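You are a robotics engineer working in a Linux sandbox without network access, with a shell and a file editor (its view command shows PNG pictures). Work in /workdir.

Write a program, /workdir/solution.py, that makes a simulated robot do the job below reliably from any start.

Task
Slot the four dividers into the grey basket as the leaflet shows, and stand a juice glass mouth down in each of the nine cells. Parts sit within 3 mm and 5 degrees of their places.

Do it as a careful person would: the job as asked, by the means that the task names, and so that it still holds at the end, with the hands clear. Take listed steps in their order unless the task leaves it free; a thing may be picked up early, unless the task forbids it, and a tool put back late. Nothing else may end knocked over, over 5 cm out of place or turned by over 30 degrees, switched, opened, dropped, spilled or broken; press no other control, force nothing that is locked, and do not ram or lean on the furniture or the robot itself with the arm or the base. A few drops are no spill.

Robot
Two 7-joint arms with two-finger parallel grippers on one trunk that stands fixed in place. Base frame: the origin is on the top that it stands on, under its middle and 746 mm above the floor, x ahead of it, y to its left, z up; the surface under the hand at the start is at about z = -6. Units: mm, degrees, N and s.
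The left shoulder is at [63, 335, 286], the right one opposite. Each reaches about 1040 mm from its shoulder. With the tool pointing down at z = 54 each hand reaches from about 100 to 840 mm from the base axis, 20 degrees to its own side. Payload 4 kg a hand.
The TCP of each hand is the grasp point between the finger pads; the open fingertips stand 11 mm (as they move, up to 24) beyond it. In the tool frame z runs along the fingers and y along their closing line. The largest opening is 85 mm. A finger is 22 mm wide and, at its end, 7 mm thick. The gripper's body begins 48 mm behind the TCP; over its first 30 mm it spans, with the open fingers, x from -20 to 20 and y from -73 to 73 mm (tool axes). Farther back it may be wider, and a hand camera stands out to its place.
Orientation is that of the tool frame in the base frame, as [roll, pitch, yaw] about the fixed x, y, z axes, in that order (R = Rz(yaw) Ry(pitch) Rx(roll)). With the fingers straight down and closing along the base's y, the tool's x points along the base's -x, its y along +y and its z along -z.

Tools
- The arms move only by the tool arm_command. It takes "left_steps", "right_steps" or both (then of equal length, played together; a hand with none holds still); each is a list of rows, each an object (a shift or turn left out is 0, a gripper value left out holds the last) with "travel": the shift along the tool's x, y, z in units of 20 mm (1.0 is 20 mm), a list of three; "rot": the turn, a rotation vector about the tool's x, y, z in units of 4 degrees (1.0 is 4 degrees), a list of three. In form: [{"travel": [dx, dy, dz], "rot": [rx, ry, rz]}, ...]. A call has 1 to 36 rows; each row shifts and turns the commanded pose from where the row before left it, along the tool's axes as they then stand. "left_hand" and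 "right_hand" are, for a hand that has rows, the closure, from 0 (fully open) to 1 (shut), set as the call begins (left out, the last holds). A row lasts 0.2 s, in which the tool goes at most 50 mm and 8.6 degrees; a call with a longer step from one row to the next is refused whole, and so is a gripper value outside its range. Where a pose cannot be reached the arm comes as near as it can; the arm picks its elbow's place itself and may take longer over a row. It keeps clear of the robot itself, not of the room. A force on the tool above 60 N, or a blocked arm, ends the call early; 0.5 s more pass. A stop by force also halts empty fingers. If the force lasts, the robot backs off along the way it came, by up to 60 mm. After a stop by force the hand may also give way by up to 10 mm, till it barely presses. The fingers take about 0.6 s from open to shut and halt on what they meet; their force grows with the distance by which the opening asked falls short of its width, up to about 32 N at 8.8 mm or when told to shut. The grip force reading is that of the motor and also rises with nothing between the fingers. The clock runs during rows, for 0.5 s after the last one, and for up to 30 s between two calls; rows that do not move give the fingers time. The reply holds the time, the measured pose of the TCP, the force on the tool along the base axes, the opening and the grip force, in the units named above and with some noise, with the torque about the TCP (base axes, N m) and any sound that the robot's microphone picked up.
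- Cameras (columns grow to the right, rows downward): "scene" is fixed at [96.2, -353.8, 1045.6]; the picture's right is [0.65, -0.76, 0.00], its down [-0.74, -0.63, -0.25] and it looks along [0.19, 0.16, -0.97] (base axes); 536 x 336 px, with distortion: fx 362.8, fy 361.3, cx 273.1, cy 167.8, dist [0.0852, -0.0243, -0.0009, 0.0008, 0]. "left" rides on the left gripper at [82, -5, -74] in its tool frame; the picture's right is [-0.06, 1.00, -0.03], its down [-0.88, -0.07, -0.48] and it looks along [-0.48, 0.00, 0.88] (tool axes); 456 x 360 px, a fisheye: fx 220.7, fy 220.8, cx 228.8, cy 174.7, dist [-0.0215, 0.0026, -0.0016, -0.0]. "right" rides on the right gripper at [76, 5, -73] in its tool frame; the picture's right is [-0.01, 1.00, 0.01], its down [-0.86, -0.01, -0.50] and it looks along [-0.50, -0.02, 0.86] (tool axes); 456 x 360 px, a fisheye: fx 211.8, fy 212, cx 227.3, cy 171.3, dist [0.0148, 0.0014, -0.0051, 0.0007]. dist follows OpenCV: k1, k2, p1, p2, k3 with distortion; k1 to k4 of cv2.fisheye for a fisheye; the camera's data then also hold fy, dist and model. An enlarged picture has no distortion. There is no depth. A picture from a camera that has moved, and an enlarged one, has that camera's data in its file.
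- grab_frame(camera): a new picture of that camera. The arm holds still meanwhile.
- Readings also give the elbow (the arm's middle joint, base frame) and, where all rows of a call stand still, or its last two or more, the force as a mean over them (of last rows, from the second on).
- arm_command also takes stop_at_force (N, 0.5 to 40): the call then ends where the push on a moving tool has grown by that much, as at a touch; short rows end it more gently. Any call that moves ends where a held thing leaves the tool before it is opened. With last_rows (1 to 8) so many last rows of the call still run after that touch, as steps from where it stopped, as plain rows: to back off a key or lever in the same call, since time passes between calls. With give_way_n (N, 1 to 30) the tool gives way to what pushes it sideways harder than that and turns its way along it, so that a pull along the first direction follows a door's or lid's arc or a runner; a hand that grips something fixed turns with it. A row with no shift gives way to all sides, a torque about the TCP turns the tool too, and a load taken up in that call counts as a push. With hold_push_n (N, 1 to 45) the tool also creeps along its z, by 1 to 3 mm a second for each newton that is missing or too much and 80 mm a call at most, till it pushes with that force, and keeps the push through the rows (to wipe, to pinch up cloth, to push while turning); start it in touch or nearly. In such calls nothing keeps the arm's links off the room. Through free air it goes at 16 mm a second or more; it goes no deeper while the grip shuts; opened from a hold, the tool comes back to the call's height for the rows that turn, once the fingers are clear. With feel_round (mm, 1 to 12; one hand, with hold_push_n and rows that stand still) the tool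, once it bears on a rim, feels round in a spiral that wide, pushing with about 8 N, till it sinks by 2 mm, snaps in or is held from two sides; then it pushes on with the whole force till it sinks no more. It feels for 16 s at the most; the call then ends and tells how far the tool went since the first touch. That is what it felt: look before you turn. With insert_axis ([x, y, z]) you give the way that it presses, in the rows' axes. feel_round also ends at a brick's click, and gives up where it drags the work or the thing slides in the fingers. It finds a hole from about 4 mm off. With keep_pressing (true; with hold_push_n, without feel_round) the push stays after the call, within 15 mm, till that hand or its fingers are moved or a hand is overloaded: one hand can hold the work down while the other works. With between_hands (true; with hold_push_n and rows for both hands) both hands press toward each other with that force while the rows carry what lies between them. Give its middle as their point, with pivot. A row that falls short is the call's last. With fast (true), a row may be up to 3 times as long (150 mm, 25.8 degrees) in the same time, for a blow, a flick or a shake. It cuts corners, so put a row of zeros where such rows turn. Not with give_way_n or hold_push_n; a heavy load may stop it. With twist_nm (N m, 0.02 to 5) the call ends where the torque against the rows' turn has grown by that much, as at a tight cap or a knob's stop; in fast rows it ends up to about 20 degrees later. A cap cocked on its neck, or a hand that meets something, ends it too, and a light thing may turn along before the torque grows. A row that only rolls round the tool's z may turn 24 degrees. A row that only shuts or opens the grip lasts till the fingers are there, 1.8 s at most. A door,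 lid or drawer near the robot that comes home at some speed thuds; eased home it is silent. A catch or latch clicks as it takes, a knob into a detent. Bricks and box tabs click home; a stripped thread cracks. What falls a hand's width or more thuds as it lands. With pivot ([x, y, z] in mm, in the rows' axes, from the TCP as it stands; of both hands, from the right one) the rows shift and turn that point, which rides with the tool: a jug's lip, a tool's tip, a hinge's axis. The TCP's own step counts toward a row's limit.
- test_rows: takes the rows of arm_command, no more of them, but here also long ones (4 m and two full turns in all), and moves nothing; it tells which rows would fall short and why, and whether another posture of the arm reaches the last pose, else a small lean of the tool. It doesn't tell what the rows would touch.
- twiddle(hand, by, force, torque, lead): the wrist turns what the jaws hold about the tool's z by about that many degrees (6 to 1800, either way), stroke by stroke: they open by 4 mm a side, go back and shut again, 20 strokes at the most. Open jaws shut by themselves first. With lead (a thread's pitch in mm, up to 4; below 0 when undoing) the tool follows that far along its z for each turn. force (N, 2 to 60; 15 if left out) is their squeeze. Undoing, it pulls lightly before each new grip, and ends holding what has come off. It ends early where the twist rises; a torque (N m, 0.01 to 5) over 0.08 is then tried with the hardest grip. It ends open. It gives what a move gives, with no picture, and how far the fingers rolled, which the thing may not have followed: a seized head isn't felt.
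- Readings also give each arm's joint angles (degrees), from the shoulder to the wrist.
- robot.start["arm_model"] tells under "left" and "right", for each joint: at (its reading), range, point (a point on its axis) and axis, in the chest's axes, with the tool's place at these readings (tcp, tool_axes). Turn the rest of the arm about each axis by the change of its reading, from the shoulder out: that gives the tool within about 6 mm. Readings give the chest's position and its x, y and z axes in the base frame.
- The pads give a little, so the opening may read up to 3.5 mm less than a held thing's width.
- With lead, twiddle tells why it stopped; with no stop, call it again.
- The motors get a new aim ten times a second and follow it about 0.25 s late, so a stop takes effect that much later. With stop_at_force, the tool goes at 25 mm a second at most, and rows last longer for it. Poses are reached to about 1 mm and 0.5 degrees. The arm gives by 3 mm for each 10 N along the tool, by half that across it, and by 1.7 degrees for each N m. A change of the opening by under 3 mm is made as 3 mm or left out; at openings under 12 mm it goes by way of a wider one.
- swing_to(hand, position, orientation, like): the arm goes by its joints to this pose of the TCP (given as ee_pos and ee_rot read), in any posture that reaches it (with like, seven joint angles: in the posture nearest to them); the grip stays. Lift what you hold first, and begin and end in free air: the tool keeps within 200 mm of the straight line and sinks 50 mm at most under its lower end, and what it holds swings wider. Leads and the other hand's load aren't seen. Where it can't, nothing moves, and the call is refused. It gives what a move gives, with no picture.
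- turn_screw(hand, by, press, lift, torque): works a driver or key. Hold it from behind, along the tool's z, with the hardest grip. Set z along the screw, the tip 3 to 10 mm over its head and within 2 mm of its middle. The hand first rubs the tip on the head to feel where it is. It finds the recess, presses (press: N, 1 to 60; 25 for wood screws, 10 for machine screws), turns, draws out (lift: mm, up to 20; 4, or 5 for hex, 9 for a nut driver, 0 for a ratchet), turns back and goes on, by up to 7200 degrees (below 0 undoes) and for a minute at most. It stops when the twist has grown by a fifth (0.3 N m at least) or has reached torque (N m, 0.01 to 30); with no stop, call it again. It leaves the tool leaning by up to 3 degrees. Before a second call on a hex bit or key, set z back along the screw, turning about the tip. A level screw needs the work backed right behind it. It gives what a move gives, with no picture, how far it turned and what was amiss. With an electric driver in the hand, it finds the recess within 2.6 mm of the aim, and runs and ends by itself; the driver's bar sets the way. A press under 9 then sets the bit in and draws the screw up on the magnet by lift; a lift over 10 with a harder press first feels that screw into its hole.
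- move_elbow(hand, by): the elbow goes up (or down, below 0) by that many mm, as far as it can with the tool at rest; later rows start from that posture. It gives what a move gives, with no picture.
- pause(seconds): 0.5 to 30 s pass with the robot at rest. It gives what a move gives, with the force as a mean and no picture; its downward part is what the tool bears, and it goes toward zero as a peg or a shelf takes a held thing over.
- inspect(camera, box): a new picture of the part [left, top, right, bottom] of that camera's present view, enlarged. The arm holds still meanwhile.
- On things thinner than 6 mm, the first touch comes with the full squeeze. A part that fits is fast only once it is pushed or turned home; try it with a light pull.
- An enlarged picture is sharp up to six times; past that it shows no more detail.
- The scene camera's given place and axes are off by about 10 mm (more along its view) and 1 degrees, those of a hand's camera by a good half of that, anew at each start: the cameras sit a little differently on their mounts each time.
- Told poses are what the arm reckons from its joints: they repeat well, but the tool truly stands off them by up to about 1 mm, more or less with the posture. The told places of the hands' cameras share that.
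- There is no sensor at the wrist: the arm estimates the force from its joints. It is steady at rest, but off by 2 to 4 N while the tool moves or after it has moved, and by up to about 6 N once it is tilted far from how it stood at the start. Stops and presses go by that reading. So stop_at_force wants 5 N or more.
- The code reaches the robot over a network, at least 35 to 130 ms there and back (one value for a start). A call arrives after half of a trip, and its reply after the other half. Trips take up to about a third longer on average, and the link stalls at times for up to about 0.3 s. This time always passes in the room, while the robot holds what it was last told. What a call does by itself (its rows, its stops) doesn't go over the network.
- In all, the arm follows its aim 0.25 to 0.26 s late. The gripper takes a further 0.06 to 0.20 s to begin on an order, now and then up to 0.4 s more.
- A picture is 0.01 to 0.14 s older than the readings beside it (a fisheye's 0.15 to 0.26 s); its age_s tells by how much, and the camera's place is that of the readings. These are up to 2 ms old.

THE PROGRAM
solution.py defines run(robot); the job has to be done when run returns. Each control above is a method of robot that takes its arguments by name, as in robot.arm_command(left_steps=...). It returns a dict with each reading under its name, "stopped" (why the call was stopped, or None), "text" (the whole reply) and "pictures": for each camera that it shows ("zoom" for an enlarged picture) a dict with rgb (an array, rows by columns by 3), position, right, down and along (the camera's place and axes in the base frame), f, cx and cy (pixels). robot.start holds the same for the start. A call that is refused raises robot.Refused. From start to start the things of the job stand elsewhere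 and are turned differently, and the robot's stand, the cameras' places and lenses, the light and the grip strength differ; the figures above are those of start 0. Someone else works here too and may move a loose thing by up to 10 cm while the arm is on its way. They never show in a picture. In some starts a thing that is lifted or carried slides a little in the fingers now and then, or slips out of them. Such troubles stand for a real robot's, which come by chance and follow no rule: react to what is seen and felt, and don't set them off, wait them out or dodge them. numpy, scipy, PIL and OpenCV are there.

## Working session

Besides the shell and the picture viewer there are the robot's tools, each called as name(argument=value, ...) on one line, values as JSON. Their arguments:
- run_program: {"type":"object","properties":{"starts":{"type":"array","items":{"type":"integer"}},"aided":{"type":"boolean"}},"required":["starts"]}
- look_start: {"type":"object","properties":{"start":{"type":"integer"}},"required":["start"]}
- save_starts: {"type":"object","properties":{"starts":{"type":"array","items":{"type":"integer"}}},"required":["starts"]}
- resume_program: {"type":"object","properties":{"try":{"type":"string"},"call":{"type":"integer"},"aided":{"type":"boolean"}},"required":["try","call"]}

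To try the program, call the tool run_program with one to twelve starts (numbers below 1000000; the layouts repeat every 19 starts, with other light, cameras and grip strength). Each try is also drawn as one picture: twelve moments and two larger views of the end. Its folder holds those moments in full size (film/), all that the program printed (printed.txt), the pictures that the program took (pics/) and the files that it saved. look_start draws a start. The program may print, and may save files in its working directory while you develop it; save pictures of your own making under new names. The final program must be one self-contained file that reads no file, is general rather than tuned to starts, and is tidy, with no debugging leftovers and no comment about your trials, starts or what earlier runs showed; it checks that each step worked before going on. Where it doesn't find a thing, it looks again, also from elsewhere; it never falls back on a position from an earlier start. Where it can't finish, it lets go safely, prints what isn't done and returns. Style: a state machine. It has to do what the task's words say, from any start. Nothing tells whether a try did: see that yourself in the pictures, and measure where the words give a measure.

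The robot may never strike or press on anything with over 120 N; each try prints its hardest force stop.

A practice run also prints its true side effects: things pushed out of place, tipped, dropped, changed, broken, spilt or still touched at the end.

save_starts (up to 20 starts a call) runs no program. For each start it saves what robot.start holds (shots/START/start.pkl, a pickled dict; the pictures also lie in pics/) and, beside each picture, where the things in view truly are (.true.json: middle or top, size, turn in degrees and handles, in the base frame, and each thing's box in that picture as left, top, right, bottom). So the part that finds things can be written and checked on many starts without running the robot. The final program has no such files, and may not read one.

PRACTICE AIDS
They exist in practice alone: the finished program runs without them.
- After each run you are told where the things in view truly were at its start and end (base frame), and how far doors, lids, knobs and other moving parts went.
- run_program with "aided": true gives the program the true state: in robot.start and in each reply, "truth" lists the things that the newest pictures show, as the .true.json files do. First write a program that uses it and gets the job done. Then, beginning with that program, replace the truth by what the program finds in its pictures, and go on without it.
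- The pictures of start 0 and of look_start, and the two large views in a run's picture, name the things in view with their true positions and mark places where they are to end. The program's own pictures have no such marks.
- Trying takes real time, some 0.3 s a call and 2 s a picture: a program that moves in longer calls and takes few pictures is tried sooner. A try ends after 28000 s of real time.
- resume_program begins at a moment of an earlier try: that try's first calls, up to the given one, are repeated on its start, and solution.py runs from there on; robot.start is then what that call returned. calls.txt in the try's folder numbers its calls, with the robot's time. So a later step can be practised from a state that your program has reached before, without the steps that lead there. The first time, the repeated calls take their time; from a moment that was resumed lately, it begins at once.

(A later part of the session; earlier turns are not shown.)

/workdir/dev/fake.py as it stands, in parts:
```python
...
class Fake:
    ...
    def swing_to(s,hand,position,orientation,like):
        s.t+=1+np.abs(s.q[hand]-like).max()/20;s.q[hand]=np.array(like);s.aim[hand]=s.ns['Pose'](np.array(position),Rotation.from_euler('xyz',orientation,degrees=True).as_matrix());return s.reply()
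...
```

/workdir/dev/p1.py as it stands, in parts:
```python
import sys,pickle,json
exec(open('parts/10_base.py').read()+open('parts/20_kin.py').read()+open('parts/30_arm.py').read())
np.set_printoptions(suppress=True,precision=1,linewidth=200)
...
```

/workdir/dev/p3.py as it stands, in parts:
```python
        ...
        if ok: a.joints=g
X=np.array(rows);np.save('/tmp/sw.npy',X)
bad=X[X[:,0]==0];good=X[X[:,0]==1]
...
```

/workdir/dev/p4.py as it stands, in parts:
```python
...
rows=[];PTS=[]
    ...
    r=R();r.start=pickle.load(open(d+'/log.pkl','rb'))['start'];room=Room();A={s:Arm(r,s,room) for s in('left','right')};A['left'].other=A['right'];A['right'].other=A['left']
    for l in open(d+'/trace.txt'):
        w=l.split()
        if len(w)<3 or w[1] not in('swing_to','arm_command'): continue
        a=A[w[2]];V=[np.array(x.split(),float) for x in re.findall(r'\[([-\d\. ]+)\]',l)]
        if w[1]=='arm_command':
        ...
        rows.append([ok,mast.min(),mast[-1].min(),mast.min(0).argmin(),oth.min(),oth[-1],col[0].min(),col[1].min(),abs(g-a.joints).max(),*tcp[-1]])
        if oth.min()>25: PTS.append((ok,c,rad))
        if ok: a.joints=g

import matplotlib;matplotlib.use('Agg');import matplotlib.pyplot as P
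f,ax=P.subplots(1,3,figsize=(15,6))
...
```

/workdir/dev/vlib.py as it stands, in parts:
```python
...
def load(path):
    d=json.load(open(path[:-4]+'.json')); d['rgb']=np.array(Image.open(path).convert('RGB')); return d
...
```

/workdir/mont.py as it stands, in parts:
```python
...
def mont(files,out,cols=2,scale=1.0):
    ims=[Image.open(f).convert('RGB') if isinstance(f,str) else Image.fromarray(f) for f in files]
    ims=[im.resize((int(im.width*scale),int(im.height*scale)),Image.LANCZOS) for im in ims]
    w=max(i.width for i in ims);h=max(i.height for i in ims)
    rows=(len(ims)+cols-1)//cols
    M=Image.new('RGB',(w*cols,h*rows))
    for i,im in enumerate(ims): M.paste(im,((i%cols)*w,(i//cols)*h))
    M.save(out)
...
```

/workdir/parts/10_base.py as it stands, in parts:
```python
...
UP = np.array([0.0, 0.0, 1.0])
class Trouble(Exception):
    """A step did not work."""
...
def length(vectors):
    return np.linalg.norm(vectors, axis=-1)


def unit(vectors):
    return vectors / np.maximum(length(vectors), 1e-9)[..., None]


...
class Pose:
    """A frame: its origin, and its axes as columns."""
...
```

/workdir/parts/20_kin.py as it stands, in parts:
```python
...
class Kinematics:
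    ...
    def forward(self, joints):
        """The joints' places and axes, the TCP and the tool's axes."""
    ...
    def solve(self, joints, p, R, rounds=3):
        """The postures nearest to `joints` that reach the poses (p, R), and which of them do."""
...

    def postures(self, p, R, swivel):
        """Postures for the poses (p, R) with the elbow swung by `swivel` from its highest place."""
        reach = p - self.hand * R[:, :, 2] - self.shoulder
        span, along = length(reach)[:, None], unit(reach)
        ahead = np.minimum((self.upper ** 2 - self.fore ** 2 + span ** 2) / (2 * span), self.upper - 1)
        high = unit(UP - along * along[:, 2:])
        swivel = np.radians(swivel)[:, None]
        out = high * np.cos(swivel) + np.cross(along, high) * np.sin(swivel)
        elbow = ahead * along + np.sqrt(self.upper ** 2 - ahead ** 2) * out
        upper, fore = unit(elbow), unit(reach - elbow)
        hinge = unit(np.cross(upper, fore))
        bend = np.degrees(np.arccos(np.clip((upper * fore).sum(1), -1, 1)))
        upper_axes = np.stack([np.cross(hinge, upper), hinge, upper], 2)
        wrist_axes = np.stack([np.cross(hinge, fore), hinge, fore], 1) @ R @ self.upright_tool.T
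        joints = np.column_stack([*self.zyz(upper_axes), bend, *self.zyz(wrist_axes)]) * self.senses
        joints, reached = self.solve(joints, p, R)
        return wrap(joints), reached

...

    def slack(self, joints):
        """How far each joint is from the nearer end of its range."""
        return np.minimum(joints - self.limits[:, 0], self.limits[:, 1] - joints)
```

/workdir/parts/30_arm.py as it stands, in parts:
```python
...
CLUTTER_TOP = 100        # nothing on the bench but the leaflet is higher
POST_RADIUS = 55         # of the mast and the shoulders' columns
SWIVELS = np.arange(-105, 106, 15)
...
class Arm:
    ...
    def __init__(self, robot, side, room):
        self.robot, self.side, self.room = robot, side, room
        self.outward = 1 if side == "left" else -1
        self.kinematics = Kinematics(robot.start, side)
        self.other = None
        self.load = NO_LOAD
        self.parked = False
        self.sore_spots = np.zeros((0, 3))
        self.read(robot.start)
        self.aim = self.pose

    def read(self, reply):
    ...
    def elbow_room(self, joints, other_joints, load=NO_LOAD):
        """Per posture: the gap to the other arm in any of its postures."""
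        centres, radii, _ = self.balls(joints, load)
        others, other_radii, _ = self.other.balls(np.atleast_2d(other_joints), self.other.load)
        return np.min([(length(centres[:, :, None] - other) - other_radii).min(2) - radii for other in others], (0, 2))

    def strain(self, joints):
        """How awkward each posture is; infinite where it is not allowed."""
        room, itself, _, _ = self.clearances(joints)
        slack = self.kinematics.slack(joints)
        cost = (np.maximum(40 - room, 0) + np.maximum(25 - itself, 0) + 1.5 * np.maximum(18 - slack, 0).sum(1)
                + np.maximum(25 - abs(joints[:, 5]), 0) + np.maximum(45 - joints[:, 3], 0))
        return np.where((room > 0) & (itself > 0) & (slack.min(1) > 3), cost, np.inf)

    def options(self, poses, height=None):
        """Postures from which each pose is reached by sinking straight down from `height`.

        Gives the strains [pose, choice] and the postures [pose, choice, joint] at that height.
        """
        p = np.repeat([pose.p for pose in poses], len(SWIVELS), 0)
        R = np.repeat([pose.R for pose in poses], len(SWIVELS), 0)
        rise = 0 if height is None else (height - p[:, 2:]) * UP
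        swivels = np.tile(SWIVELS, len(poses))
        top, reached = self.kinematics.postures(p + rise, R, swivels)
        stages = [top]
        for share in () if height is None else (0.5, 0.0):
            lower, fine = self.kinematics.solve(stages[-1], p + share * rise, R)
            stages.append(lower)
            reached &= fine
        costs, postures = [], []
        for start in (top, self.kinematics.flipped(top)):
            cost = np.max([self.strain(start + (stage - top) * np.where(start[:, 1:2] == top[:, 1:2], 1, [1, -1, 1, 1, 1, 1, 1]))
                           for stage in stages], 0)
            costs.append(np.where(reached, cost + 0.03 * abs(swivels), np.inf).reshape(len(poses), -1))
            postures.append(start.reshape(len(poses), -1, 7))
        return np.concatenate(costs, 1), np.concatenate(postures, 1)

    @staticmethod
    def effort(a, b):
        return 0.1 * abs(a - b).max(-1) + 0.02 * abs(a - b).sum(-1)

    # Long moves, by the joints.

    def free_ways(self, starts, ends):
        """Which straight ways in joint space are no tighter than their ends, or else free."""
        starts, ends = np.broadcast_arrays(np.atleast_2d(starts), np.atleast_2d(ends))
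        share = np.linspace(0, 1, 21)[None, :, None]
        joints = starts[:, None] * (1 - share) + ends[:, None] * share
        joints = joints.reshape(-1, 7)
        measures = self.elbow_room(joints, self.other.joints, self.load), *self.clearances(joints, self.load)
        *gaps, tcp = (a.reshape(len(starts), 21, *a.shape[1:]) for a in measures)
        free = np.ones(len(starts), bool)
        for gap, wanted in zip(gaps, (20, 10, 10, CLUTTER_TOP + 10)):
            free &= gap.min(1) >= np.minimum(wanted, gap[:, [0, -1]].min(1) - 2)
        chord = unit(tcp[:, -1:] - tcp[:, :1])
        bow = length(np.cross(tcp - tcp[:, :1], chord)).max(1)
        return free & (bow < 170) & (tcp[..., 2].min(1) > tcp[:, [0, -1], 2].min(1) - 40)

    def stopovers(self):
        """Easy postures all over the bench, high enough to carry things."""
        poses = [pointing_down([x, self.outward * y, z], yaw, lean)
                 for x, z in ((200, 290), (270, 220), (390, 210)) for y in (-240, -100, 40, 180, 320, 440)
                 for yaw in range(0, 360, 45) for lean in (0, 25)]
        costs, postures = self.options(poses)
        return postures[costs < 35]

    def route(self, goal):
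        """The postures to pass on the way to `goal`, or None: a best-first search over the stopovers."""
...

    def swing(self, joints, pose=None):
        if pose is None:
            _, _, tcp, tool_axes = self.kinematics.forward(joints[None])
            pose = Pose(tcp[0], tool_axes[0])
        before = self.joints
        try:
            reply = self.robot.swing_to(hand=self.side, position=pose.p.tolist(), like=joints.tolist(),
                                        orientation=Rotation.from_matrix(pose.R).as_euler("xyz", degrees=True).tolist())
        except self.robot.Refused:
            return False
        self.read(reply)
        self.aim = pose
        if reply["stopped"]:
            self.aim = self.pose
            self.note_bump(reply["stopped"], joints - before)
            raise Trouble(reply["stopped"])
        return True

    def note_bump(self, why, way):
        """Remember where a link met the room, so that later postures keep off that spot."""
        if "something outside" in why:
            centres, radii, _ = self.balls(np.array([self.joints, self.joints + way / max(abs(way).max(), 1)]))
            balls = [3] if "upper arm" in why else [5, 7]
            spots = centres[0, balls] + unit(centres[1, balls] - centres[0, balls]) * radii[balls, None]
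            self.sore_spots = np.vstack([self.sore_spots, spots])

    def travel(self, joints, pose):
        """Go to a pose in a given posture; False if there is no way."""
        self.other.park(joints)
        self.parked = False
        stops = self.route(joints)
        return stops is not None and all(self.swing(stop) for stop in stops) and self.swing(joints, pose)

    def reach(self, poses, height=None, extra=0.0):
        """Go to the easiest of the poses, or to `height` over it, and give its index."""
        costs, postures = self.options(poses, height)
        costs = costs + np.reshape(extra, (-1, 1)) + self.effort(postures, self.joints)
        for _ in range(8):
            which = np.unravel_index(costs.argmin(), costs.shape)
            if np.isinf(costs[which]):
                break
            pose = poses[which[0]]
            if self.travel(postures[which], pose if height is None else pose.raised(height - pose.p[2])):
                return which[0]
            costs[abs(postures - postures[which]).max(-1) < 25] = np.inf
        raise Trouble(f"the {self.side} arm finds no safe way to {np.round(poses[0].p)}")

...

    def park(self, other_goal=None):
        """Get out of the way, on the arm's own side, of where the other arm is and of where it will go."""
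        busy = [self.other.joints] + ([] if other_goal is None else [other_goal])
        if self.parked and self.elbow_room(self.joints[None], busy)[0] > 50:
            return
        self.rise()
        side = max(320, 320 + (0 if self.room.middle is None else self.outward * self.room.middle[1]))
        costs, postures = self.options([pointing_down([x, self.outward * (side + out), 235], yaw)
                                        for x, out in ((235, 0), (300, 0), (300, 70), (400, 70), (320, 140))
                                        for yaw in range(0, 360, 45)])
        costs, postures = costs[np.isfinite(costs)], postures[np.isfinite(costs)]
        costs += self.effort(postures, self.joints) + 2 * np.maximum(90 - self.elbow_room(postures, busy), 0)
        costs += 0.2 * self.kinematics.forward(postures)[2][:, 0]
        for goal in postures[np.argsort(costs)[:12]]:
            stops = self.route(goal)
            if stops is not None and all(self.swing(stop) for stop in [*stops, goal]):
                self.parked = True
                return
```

View /workdir/v.png

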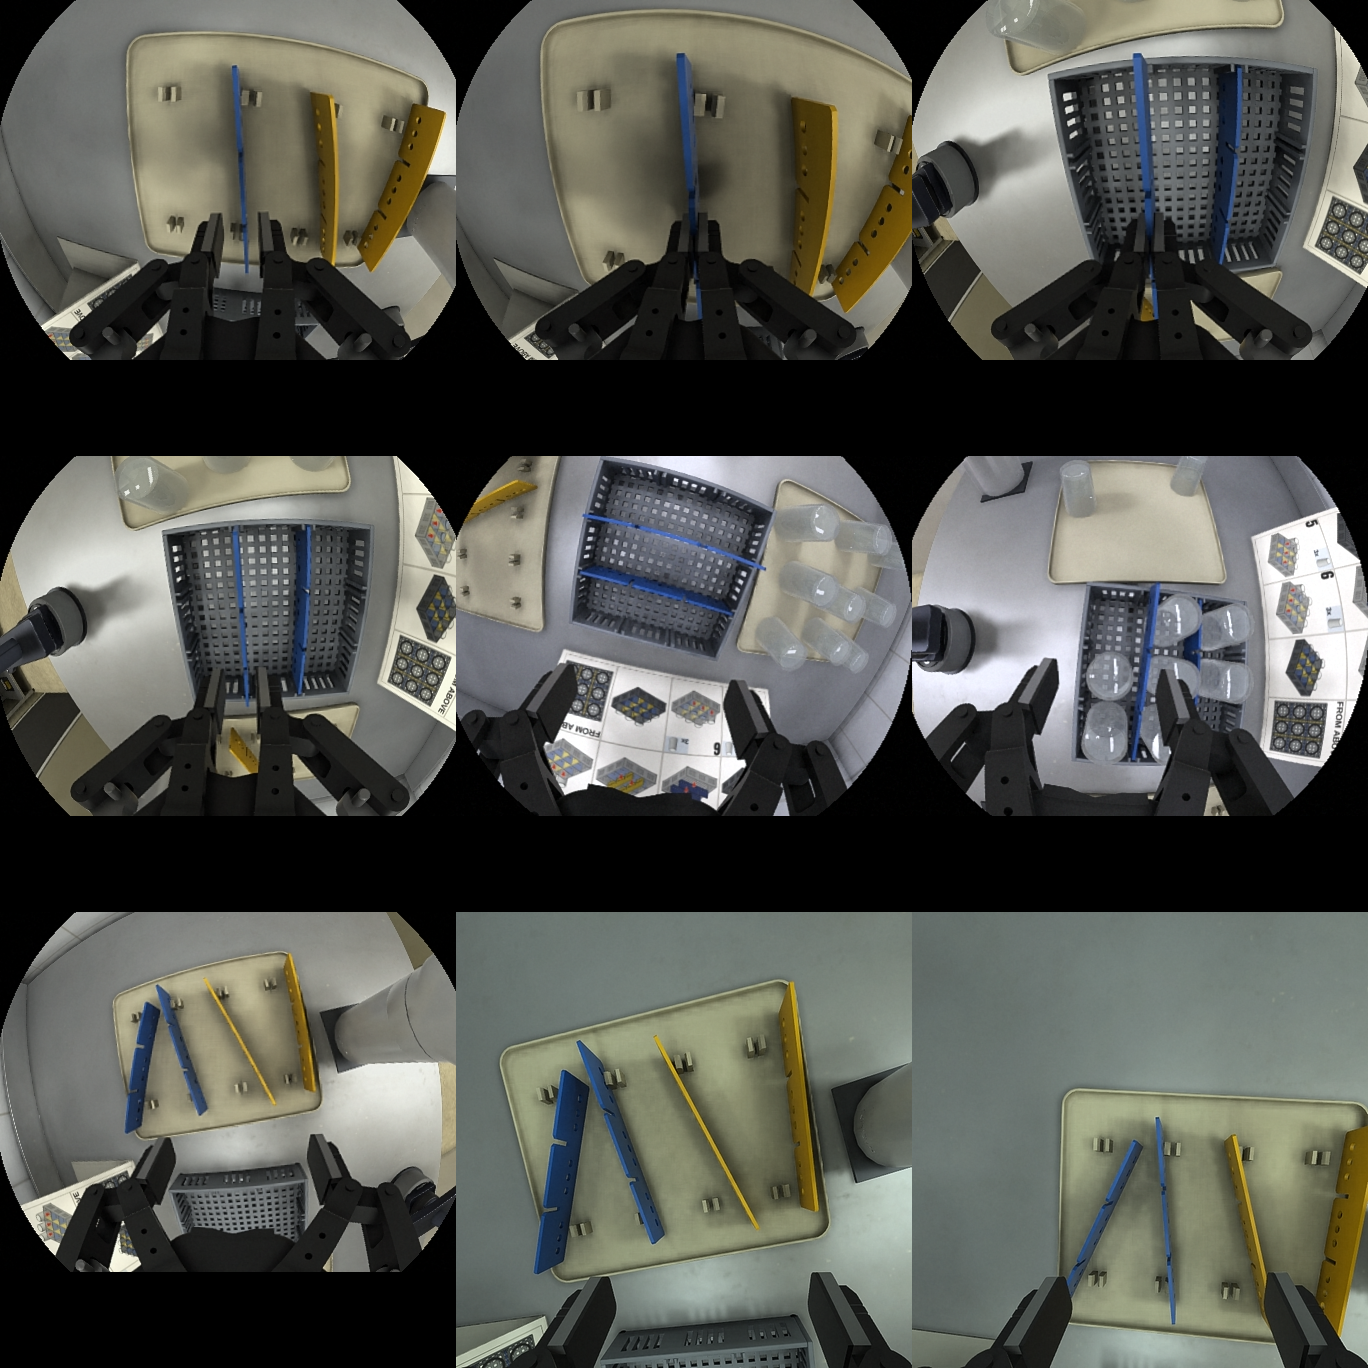

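```bash
cd /workdir; python3 - <<'E'
s=open('dev/p4.py').read()
s=s[:s.index("import matplotlib")]+'''
ok=np.array([p[0] for p in PTS]);C=np.array([p[1] for p in PTS]);rad=PTS[0][2]
for x in (0,40):
  for z in range(250,850,50):
    g=(length(C-[x,0,z])-rad).min((1,2));print(x,z,'bad',np.sort(g[~ok])[[0,-2,-1]].round(),'good',np.sort(g[ok])[[0,1,2,4,8,16]].round())
'''
open('dev/p4.py','w').write(s)
E
python3 dev/p4.py | tail -24; cat runs/009*/trace.txt | grep swing_to | grep -o "dq [0-9.]*" | awk '{print int($2/5)*5}' | sort -n | uniq -c
```

```text
0 250 bad [137. 164. 242.] good [125. 127. 129. 132. 134. 136.]
0 300 bad [106. 144. 226.] good [ 97.  99. 103. 105. 105. 105.]
0 350 bad [ 88. 126. 217.] good [84. 84. 87. 88. 88. 89.]
0 400 bad [ 85. 117. 213.] good [74. 74. 75. 83. 88. 90.]
0 450 bad [ 91. 120. 192.] good [64. 64. 64. 81. 88. 93.]
0 500 bad [105. 131. 174.] good [55. 60. 60. 60. 78. 82.]
0 550 bad [114. 132. 153.] good [17. 61. 62. 63. 64. 72.]
0 600 bad [101. 144. 144.] good [-1. 56. 56. 62. 65. 67.]
0 650 bad [ 98. 142. 142.] good [10. 53. 56. 62. 65. 68.]
0 700 bad [100. 146. 147.] good [41. 63. 64. 72. 74. 78.]
0 750 bad [115. 159. 159.] good [ 80.  88.  89.  94.  96. 100.]
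0 800 bad [142. 189. 189.] good [122. 123. 123. 126. 127. 131.]
40 250 bad [112. 128. 213.] good [ 98.  98.  99. 106. 109. 115.]
40 300 bad [ 80. 107. 193.] good [63. 65. 70. 72. 76. 78.]
40 350 bad [ 57.  89. 183.] good [45. 46. 50. 53. 56. 56.]
40 400 bad [ 51.  80. 178.] good [42. 42. 42. 46. 52. 55.]
40 450 bad [ 53.  84. 162.] good [28. 28. 28. 43. 51. 58.]
40 500 bad [ 67.  93. 145.] good [21. 21. 22. 35. 41. 45.]
40 550 bad [ 77.  98. 129.] good [ 7. 22. 24. 25. 27. 35.]
40 600 bad [ 88. 112. 113.] good [-15.  19.  20.  26.  27.  35.]
40 650 bad [ 88. 113. 113.] good [ 0. 37. 37. 39. 40. 44.]
40 700 bad [102. 123. 123.] good [38. 55. 57. 57. 59. 63.]
40 750 bad [119. 142. 142.] good [72. 81. 84. 86. 88. 89.]
40 800 bad [145. 169. 169.] good [ 94. 115. 121. 122. 123. 123.]
    686 0
    141 5
     20 10
```

```bash
cd /workdir; python3 - <<'E'
s=open('dev/p4.py').read().replace("PTS.append((ok,c,rad))","PTS.append((ok,tcp))")
s=s[:s.index("ok=np.array([p[0]")]+'''
ok=np.array([p[0] for p in PTS]);T=np.array([p[1] for p in PTS]);t=np.linspace(0,1,21)[:,None]
same=length(T-T[:,:1]*(1-t)-T[:,-1:]*t).max(1)
d=T[:,-1:]-T[:,:1];u=np.clip(((T-T[:,:1])*d).sum(-1)/np.maximum((d*d).sum(-1),1),0,1);seg=length(T-T[:,:1]-u[...,None]*d).max(1)
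sink=T[:,[0,-1],2].min(1)-T[...,2].min(1)
for n,g in (('same',same),('seg',seg),('sink',sink)): print(n,'bad',np.unique(g[~ok].round()),'good',np.sort(g[ok])[-12:].round())
'''
open('dev/p4.py','w').write(s)
E
python3 dev/p4.py | tail -3
```

```text
same bad [ 18.  75.  79. 111. 112. 113.] good [111. 114. 114. 115. 117. 122. 124. 125. 134. 180. 184. 190.]
seg bad [ 15.  70.  74. 105. 106. 108. 109.] good [ 90.  96.  98.  98. 101. 103. 104. 106. 122. 132. 149. 155.]
sink bad [0.] good [30. 30. 32. 32. 33. 34. 34. 35. 36. 36. 37. 37.]
```

```bash
cd /workdir; python3 - <<'E'
s=open('dev/p3.py').read()
s=s.replace("        a=A[w[2]];","        if w[3]=='t': dt=float(w[4])-tt;tt=float(w[4])\n        a=A[w[2]];").replace("    for l in open(d","    tt=0;prev=''\n    for l in open(d")
s=s.replace("        if ok: a.joints=g","        rows[-1]+=[dt,*a.joints,*g,int(d[-2:]),int(w[0]),(length(c[:,8:,None]-c[:,None,:2])-rad[8:,None]-52).min()]\n        if ok: a.joints=g")
s=s[:s.index("X=np.array")]+'''
X=np.array(rows);ok=X[:,0]==1
cross=(X[:,14]*X[:,21]<0)&(X[:,4]>25)
print('j2 crossing: ok',(cross&ok).sum(),'refused',(cross&~ok).sum(),'noncross refused',(~cross&~ok&(X[:,4]>25)).sum())
for m in (cross&ok,~ok&(X[:,4]>25)):
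    b=X[m];b=b[np.unique((b[:,13:27]/25).round(),axis=0,return_index=True)[1]][::(3 if m is not None and ok[m].all() else 1)]
    print(b[:,[1,4,8,12,*range(13,30)]].round().astype(int))
'''
open('dev/p4.py','w').write(s)
E
python3 dev/p4.py | tail -n +2
```

```text
j2 crossing: ok 94 refused 15 noncross refused 0
[[  43  190   67    6 -127   26  -75  120    9   46   65 -112  -41  -67  134  -53   48   29   21   43  136]
 [  25   82  153   10 -104  -29 -147   90  -17   65  140   49   24  -34   83   14   77   96   24   20  257]
 [  37  196  100   11  -98  -20 -130  108  -17   60  156    2   14  -75  105   14   72   99   24  141  201]
 [  49  204  122    9  -65  -24  -37  134  -15   67  -98   57    4   -7  126   28   61 -125   23  360  100]
 [  48  207   58   12  -78  -22  -37  133  -14   66  139  -40   24  -95  123   26   62  111   27   49   97]
 [  92  208   58    3  -56  -17  -72  126  -19   61  129    2   15  -74  105   15   72  144   22  157  146]
 [  69  259   50    9  -57  -23  -35  134  -14   66  120  -42   11  -85  123   13   57   84   22   16  102]
 [  97  254   72    7  -60  -17  -26  132   -8   63  -96   -2   17  -51  120   30   27  -24   27  136  115]
 [  33   78   81    4  -44   -7  -99  108   -8   71  128   37   31  -58   83   26   80  130   36   25  187]
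 [  49   36   68    4    9  -14  -52  122   13   74 -109   68   47  -18   54   13   80 -138   27  337  132]
 [ 156  322   42    5    0   12  -36  112    8   58  139  -42   -8  -67  126   -9   57  115   36    2  149]
 [  38  210   70    4    2   14  -75  105   15   72  144   -1  -15  -33  126  -35   58   74   21    4  156]
 [  72  171   74    4   18    1  -11  104    0   75  151  -56  -23  -34  134  -14   66  120   20    1  103]
 [  97  254   90    5   30    2   -3  129   23   65 -136  -60  -17  -26  132   -8   63  -96   27  114  115]
 [  67   60   57    3   37   31  -57   83   26   80  130  -20  -24  -39  122  -15   78  123   22    3  124]
 [  21  286  160    8   59    4   -5  106    0   70  116 -101  -28 -107  124  -71   68  124   27  392  174]
 [ 126  229   24    2   47   -1   17  125    0   56  105   54   13    0  110    0   58   81   28   68  158]
 [  80   88   53    5   46   30  -28   86   15   67   13    9  -23  -41  127  -17   46    3   23  143  157]
 [  31   89   94    5   49   24  -34   84   14   76  140  -45   -8 -100  108   -8   71  128   20   84  187]
 [  42  219  132    7   63    4    0  126   27   61 -124  -69  -24  -37  133  -15   67  -94   20   68  105]
 [  74  201  108    6   67   19   -2  119   19   40  -87  -41  -18  -23  133   -8   63  -67   23  348  110]
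 [  42  199   71    6   82   27   30   98  -15   59  -47   11  -15  -33  140   16   36  -56   28  431  109]
 [  67  223   68    6   77   24   38  115   -9   37  -42   14  -34  -30  132    0   59  -43   20  155  120]
 [  27  219   68    4  111  -33   74  117   33   76  131  116   26  142  134  -17   68  126   23    1  104]
 [  30  182  104    8   99   24   72  117   -4   55  -86   -5  -17  -28  142   22   46  -81   27   47   92]
 [  73  231  135   11  120   19  152  133  -10   64  128   47   -1   17  125    0   56  105   28   67  111]]
[[  34   61   91    6  -41  -16  -86  108  -17   74  140   50   24  -33   83   13   76   96   23   27  180]
 [  36   62   91    6  -41  -16  -86  108  -17   74  140   50   24  -33   83   13   76  141   23   26  180]
 [  53   55  138    3   50   24  -34   83   14   77   96  -88  -15 -132  111  -13   60  141   20   19  200]
 [  42   89  121    3   49   24  -34   83   14   77   96  -72  -24 -106  111  -25   64  111   20   73  199]
 [  42   60  121    3   49   24  -34   83   14   77   96  -72  -24 -106  111  -25   64  156   36   19  190]
 [  35   95   90    3   49   24  -34   83   14   77   96  -41  -19  -84  108  -19   75   98   28   20  190]
 [  42   89  121    2   49   24  -34   83   13   76  141  -72  -24 -106  111  -25   64  156   28   81  190]
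 [  34   89   90    2   49   24  -34   83   13   76  141  -41  -19  -84  108  -19   75  143   28   80  178]
 [  65  202  194    2   77   24   33  123   17   68 -145   45  -13    4  121    1   72   48   23  167  127]]
```

```bash
cd /workdir; python3 - <<'E'
s=open('parts/30_arm.py').read()
# options: refine both shoulder turns properly
old=s[s.index("        p = np.repeat([pose.p for pose in poses]"):s.index("    @staticmethod\n    def effort")]
new='''        swivels, flips = (a.ravel() for a in np.broadcast_arrays(SWIVELS, [[[False], [True]]] * len(poses)))
        p = np.repeat([pose.p for pose in poses], 2 * len(SWIVELS), 0)
        R = np.repeat([pose.R for pose in poses], 2 * len(SWIVELS), 0)
        rise = 0 * p if height is None else (height - p[:, 2:]) * UP
        top, reached = self.kinematics.postures(p + rise, R, swivels, flips)
        costs = np.where(reached, self.strain(top), np.inf)
        kept = np.isfinite(costs)
        lower = top[kept]
        for share in () if height is None else (0.5, 0.0):
            lower, reached = self.kinematics.solve(lower, (p + share * rise)[kept], R[kept])
            costs[kept] = np.maximum(costs[kept], np.where(reached, self.strain(lower), np.inf))
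        return (costs + 0.05 * abs(swivels)).reshape(len(poses), -1), top.reshape(len(poses), -1, 7)

'''
s=s.replace(old,new)
old=s[s.index("    def swing(self"):s.index("    def note_bump")]
new='''    def swing(self, joints, pose=None, halvings=2):
        """Go straight to a posture, in shorter parts if need be; False if the robot refuses."""
        if pose is None:
            _, _, tcp, tool_axes = self.kinematics.forward(joints[None])
            pose = Pose(tcp[0], tool_axes[0])
        before = self.joints
        try:
            reply = self.robot.swing_to(hand=self.side, position=pose.p.tolist(), like=joints.tolist(),
                                        orientation=Rotation.from_matrix(pose.R).as_euler("xyz", degrees=True).tolist())
        except self.robot.Refused:
            if halvings:
                return self.swing((before + joints) / 2, None, halvings - 1) and self.swing(joints, pose, halvings - 1)
            self.refused.append(joints)
            return False
        self.read(reply)
        self.aim = pose
        if reply["stopped"]:
            self.aim = self.pose
            self.note_bump(reply["stopped"], joints - before)
            raise Trouble(reply["stopped"])
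        return True

    def follow_route(self, joints, pose=None):
        self.refused = []
        for _ in range(4):
            stops = self.route(joints)
            if stops is None:
                break
            if all(self.swing(stop) for stop in stops) and self.swing(joints, pose):
                return True
        return False

'''
s=s.replace(old,new)
old=s[s.index("        self.other.park(joints)"):s.index("    def reach(self")]
new='''        lowered, _ = self.kinematics.solve(joints[None], pose.p[None] - 140 * UP, pose.R[None])
        self.other.park(joints, *lowered)
        if self.elbow_room(np.array([joints, *lowered]), self.other.joints).min() < ARM_GAP:
            return False
        self.parked = False
        return self.follow_route(joints, pose)

'''
s=s.replace(old,new)
old=s[s.index("    def park(self"):]
new='''    def park(self, *other_goals):
        """Get out of the way of the other arm as it stands and in its goal postures, on the arm's own side."""
        busy = [self.other.joints, *other_goals]
        if self.parked and self.elbow_room(self.joints[None], busy)[0] > 2 * ARM_GAP:
            return
        self.rise()
        postures = self.stopovers()
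        places, _, tcp, _ = self.kinematics.forward(postures)
        aside = self.outward * np.array([tcp[:, 1], places[:, 5, 1]])
        wanted = 330 + max(0, 0 if self.room.middle is None else self.outward * self.room.middle[1])
        costs = (self.strain(postures) + self.effort(postures, self.joints) + 0.15 * tcp[:, 0]
                 + 0.4 * np.maximum(wanted - aside, 0).sum(0) + 2 * np.maximum(100 - self.elbow_room(postures, busy), 0))
        self.parked = any(self.follow_route(goal) for goal in postures[np.argsort(costs)[:24:3]])
'''
s=s.replace(old,new)
s=s.replace("for x, z in ((200, 290), (270, 220), (390, 210)) for y in (-240, -100, 40, 180, 320, 440)","for x, z in ((200, 290), (280, 215), (420, 205)) for y in (-240, -100, 40, 180, 320, 420, 520)")
s=s.replace("(20, 10, 10, CLUTTER_TOP + 10)):","(ARM_GAP, 10, 20, CLUTTER_TOP + 10)):")
s=s.replace("        chord = unit(","        for posture in self.refused:\n            free &= abs(joints - posture)[:, :6].max(1).reshape(-1, 21)[:, 1:].min(1) > 8\n        chord = unit(")
s=s.replace("        self.parked = False\n        self.sore","        self.parked = False\n        self.refused = []\n        self.sore",1)
s=s.replace("POST_RADIUS = 55","ARM_GAP = 30             # between the two arms\nPOST_RADIUS = 55",1)
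open('parts/30_arm.py','w').write(s)
s=open('parts/20_kin.py').read()
s=s.replace('''    def postures(self, p, R, swivel):
        """Postures for the poses (p, R) with the elbow swung by `swivel` from its highest place."""''','''    def postures(self, p, R, swivel, flipped):
        """Postures for the poses (p, R), and which of them reach.

        The elbow is swung by `swivel` from its highest place; `flipped` turns the shoulder the other way round.
        """''')
s=s.replace("        joints, reached = self.solve(joints, p, R)\n","        joints[flipped, :3] = joints[flipped, :3] * [1, -1, 1] + [180, 0, 180]\n        joints, reached = self.solve(joints, p, R)\n")
s=s.replace(s[s.index("    @staticmethod\n    def flipped"):s.index("    def slack")],"")
open('parts/20_kin.py','w').write(s)
E
cat parts/10_base.py parts/20_kin.py parts/30_arm.py dev/aided2.py dev/dbg.py > solution.py; export OMP_NUM_THREADS=1 OPENBLAS_NUM_THREADS=1; (timeout 280 python3 dev/fake.py solution.py 17 8 > /tmp/f1.txt 2>&1 &) ; cat > dev/pick.py <<'E'
import sys,pickle,glob;sys.path+=['.','dev']
from mont import mont
# pick.py cols scale glob tag:index ...
out=[]
for d in sorted(glob.glob('runs/'+sys.argv[3])):
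    L=pickle.load(open(d+'/log.pkl','rb'))['log']
    for a in sys.argv[4:]:
        t,i=a.split(':');out.append([l for l in L if l['tag']==t][int(i)]['pic']['rgb'])
mont(out,'v.png',int(sys.argv[1]),float(sys.argv[2]))
E
python3 dev/pick.py 4 0.8 '009*' survey:0 'held divider:1'; grep -h '"model"' shots/*/pics/000_{left,right}.json | grep -o '"model": *"[a-z]*"' | sort | uniq -c
```

```text
     40 "model": "fisheye"
```

View /workdir/v.png

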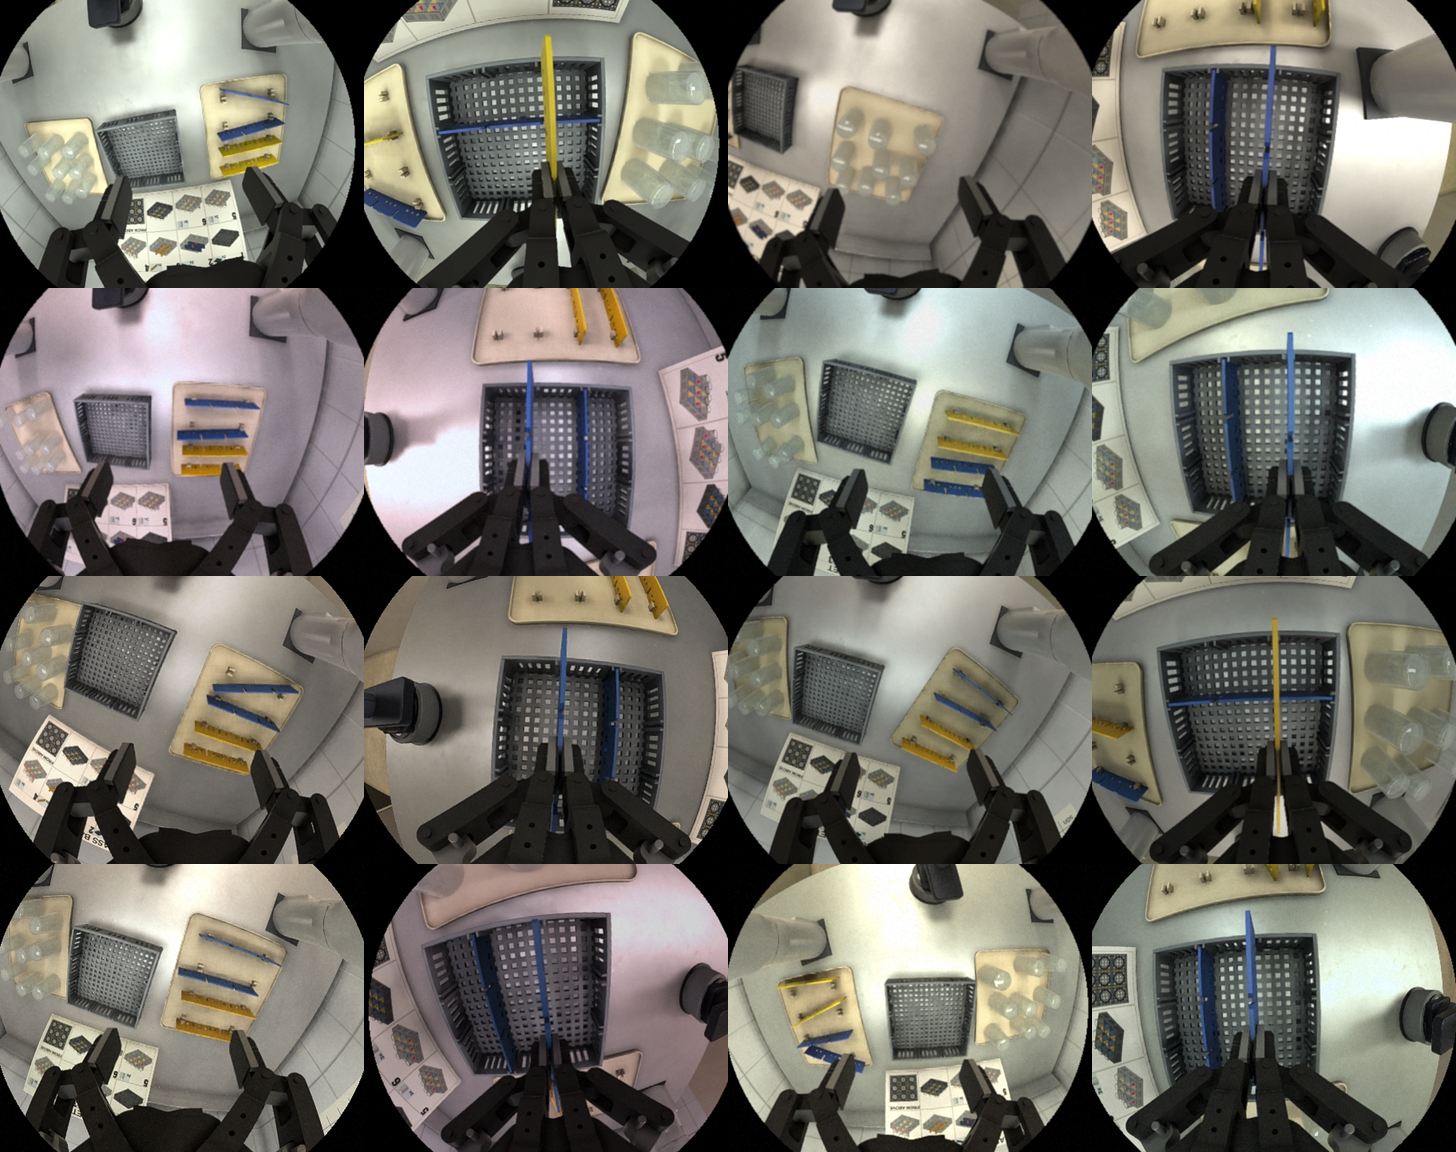

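```bash
cd /workdir; cat /tmp/f1.txt; grep "plan" /tmp/fk/trace17.txt | head -4; python3 dev/pick.py 4 0.85 '009_start2[0137]' 'over glass:0' 'hover glass:3' 'gripped glass:3' 'placed glass:4'
```

```text
   # plan right 24 [ 407.6 -377.1   52.4] -119 lean 24 off [-3.4  0.   2.4]
   # plan left 44 [ 333.9 -383.6   52.4] -88 lean 24 off [-3.4  0.   2.4]
   # plan left 20 [ 250.7 -368.2   51.8] -79 lean 12 off [-1.8  0.   1.8]
   # plan left 69 [ 171.6 -304.9   51.8] -99 lean 12 off [-67.9   0.    1.8]
```

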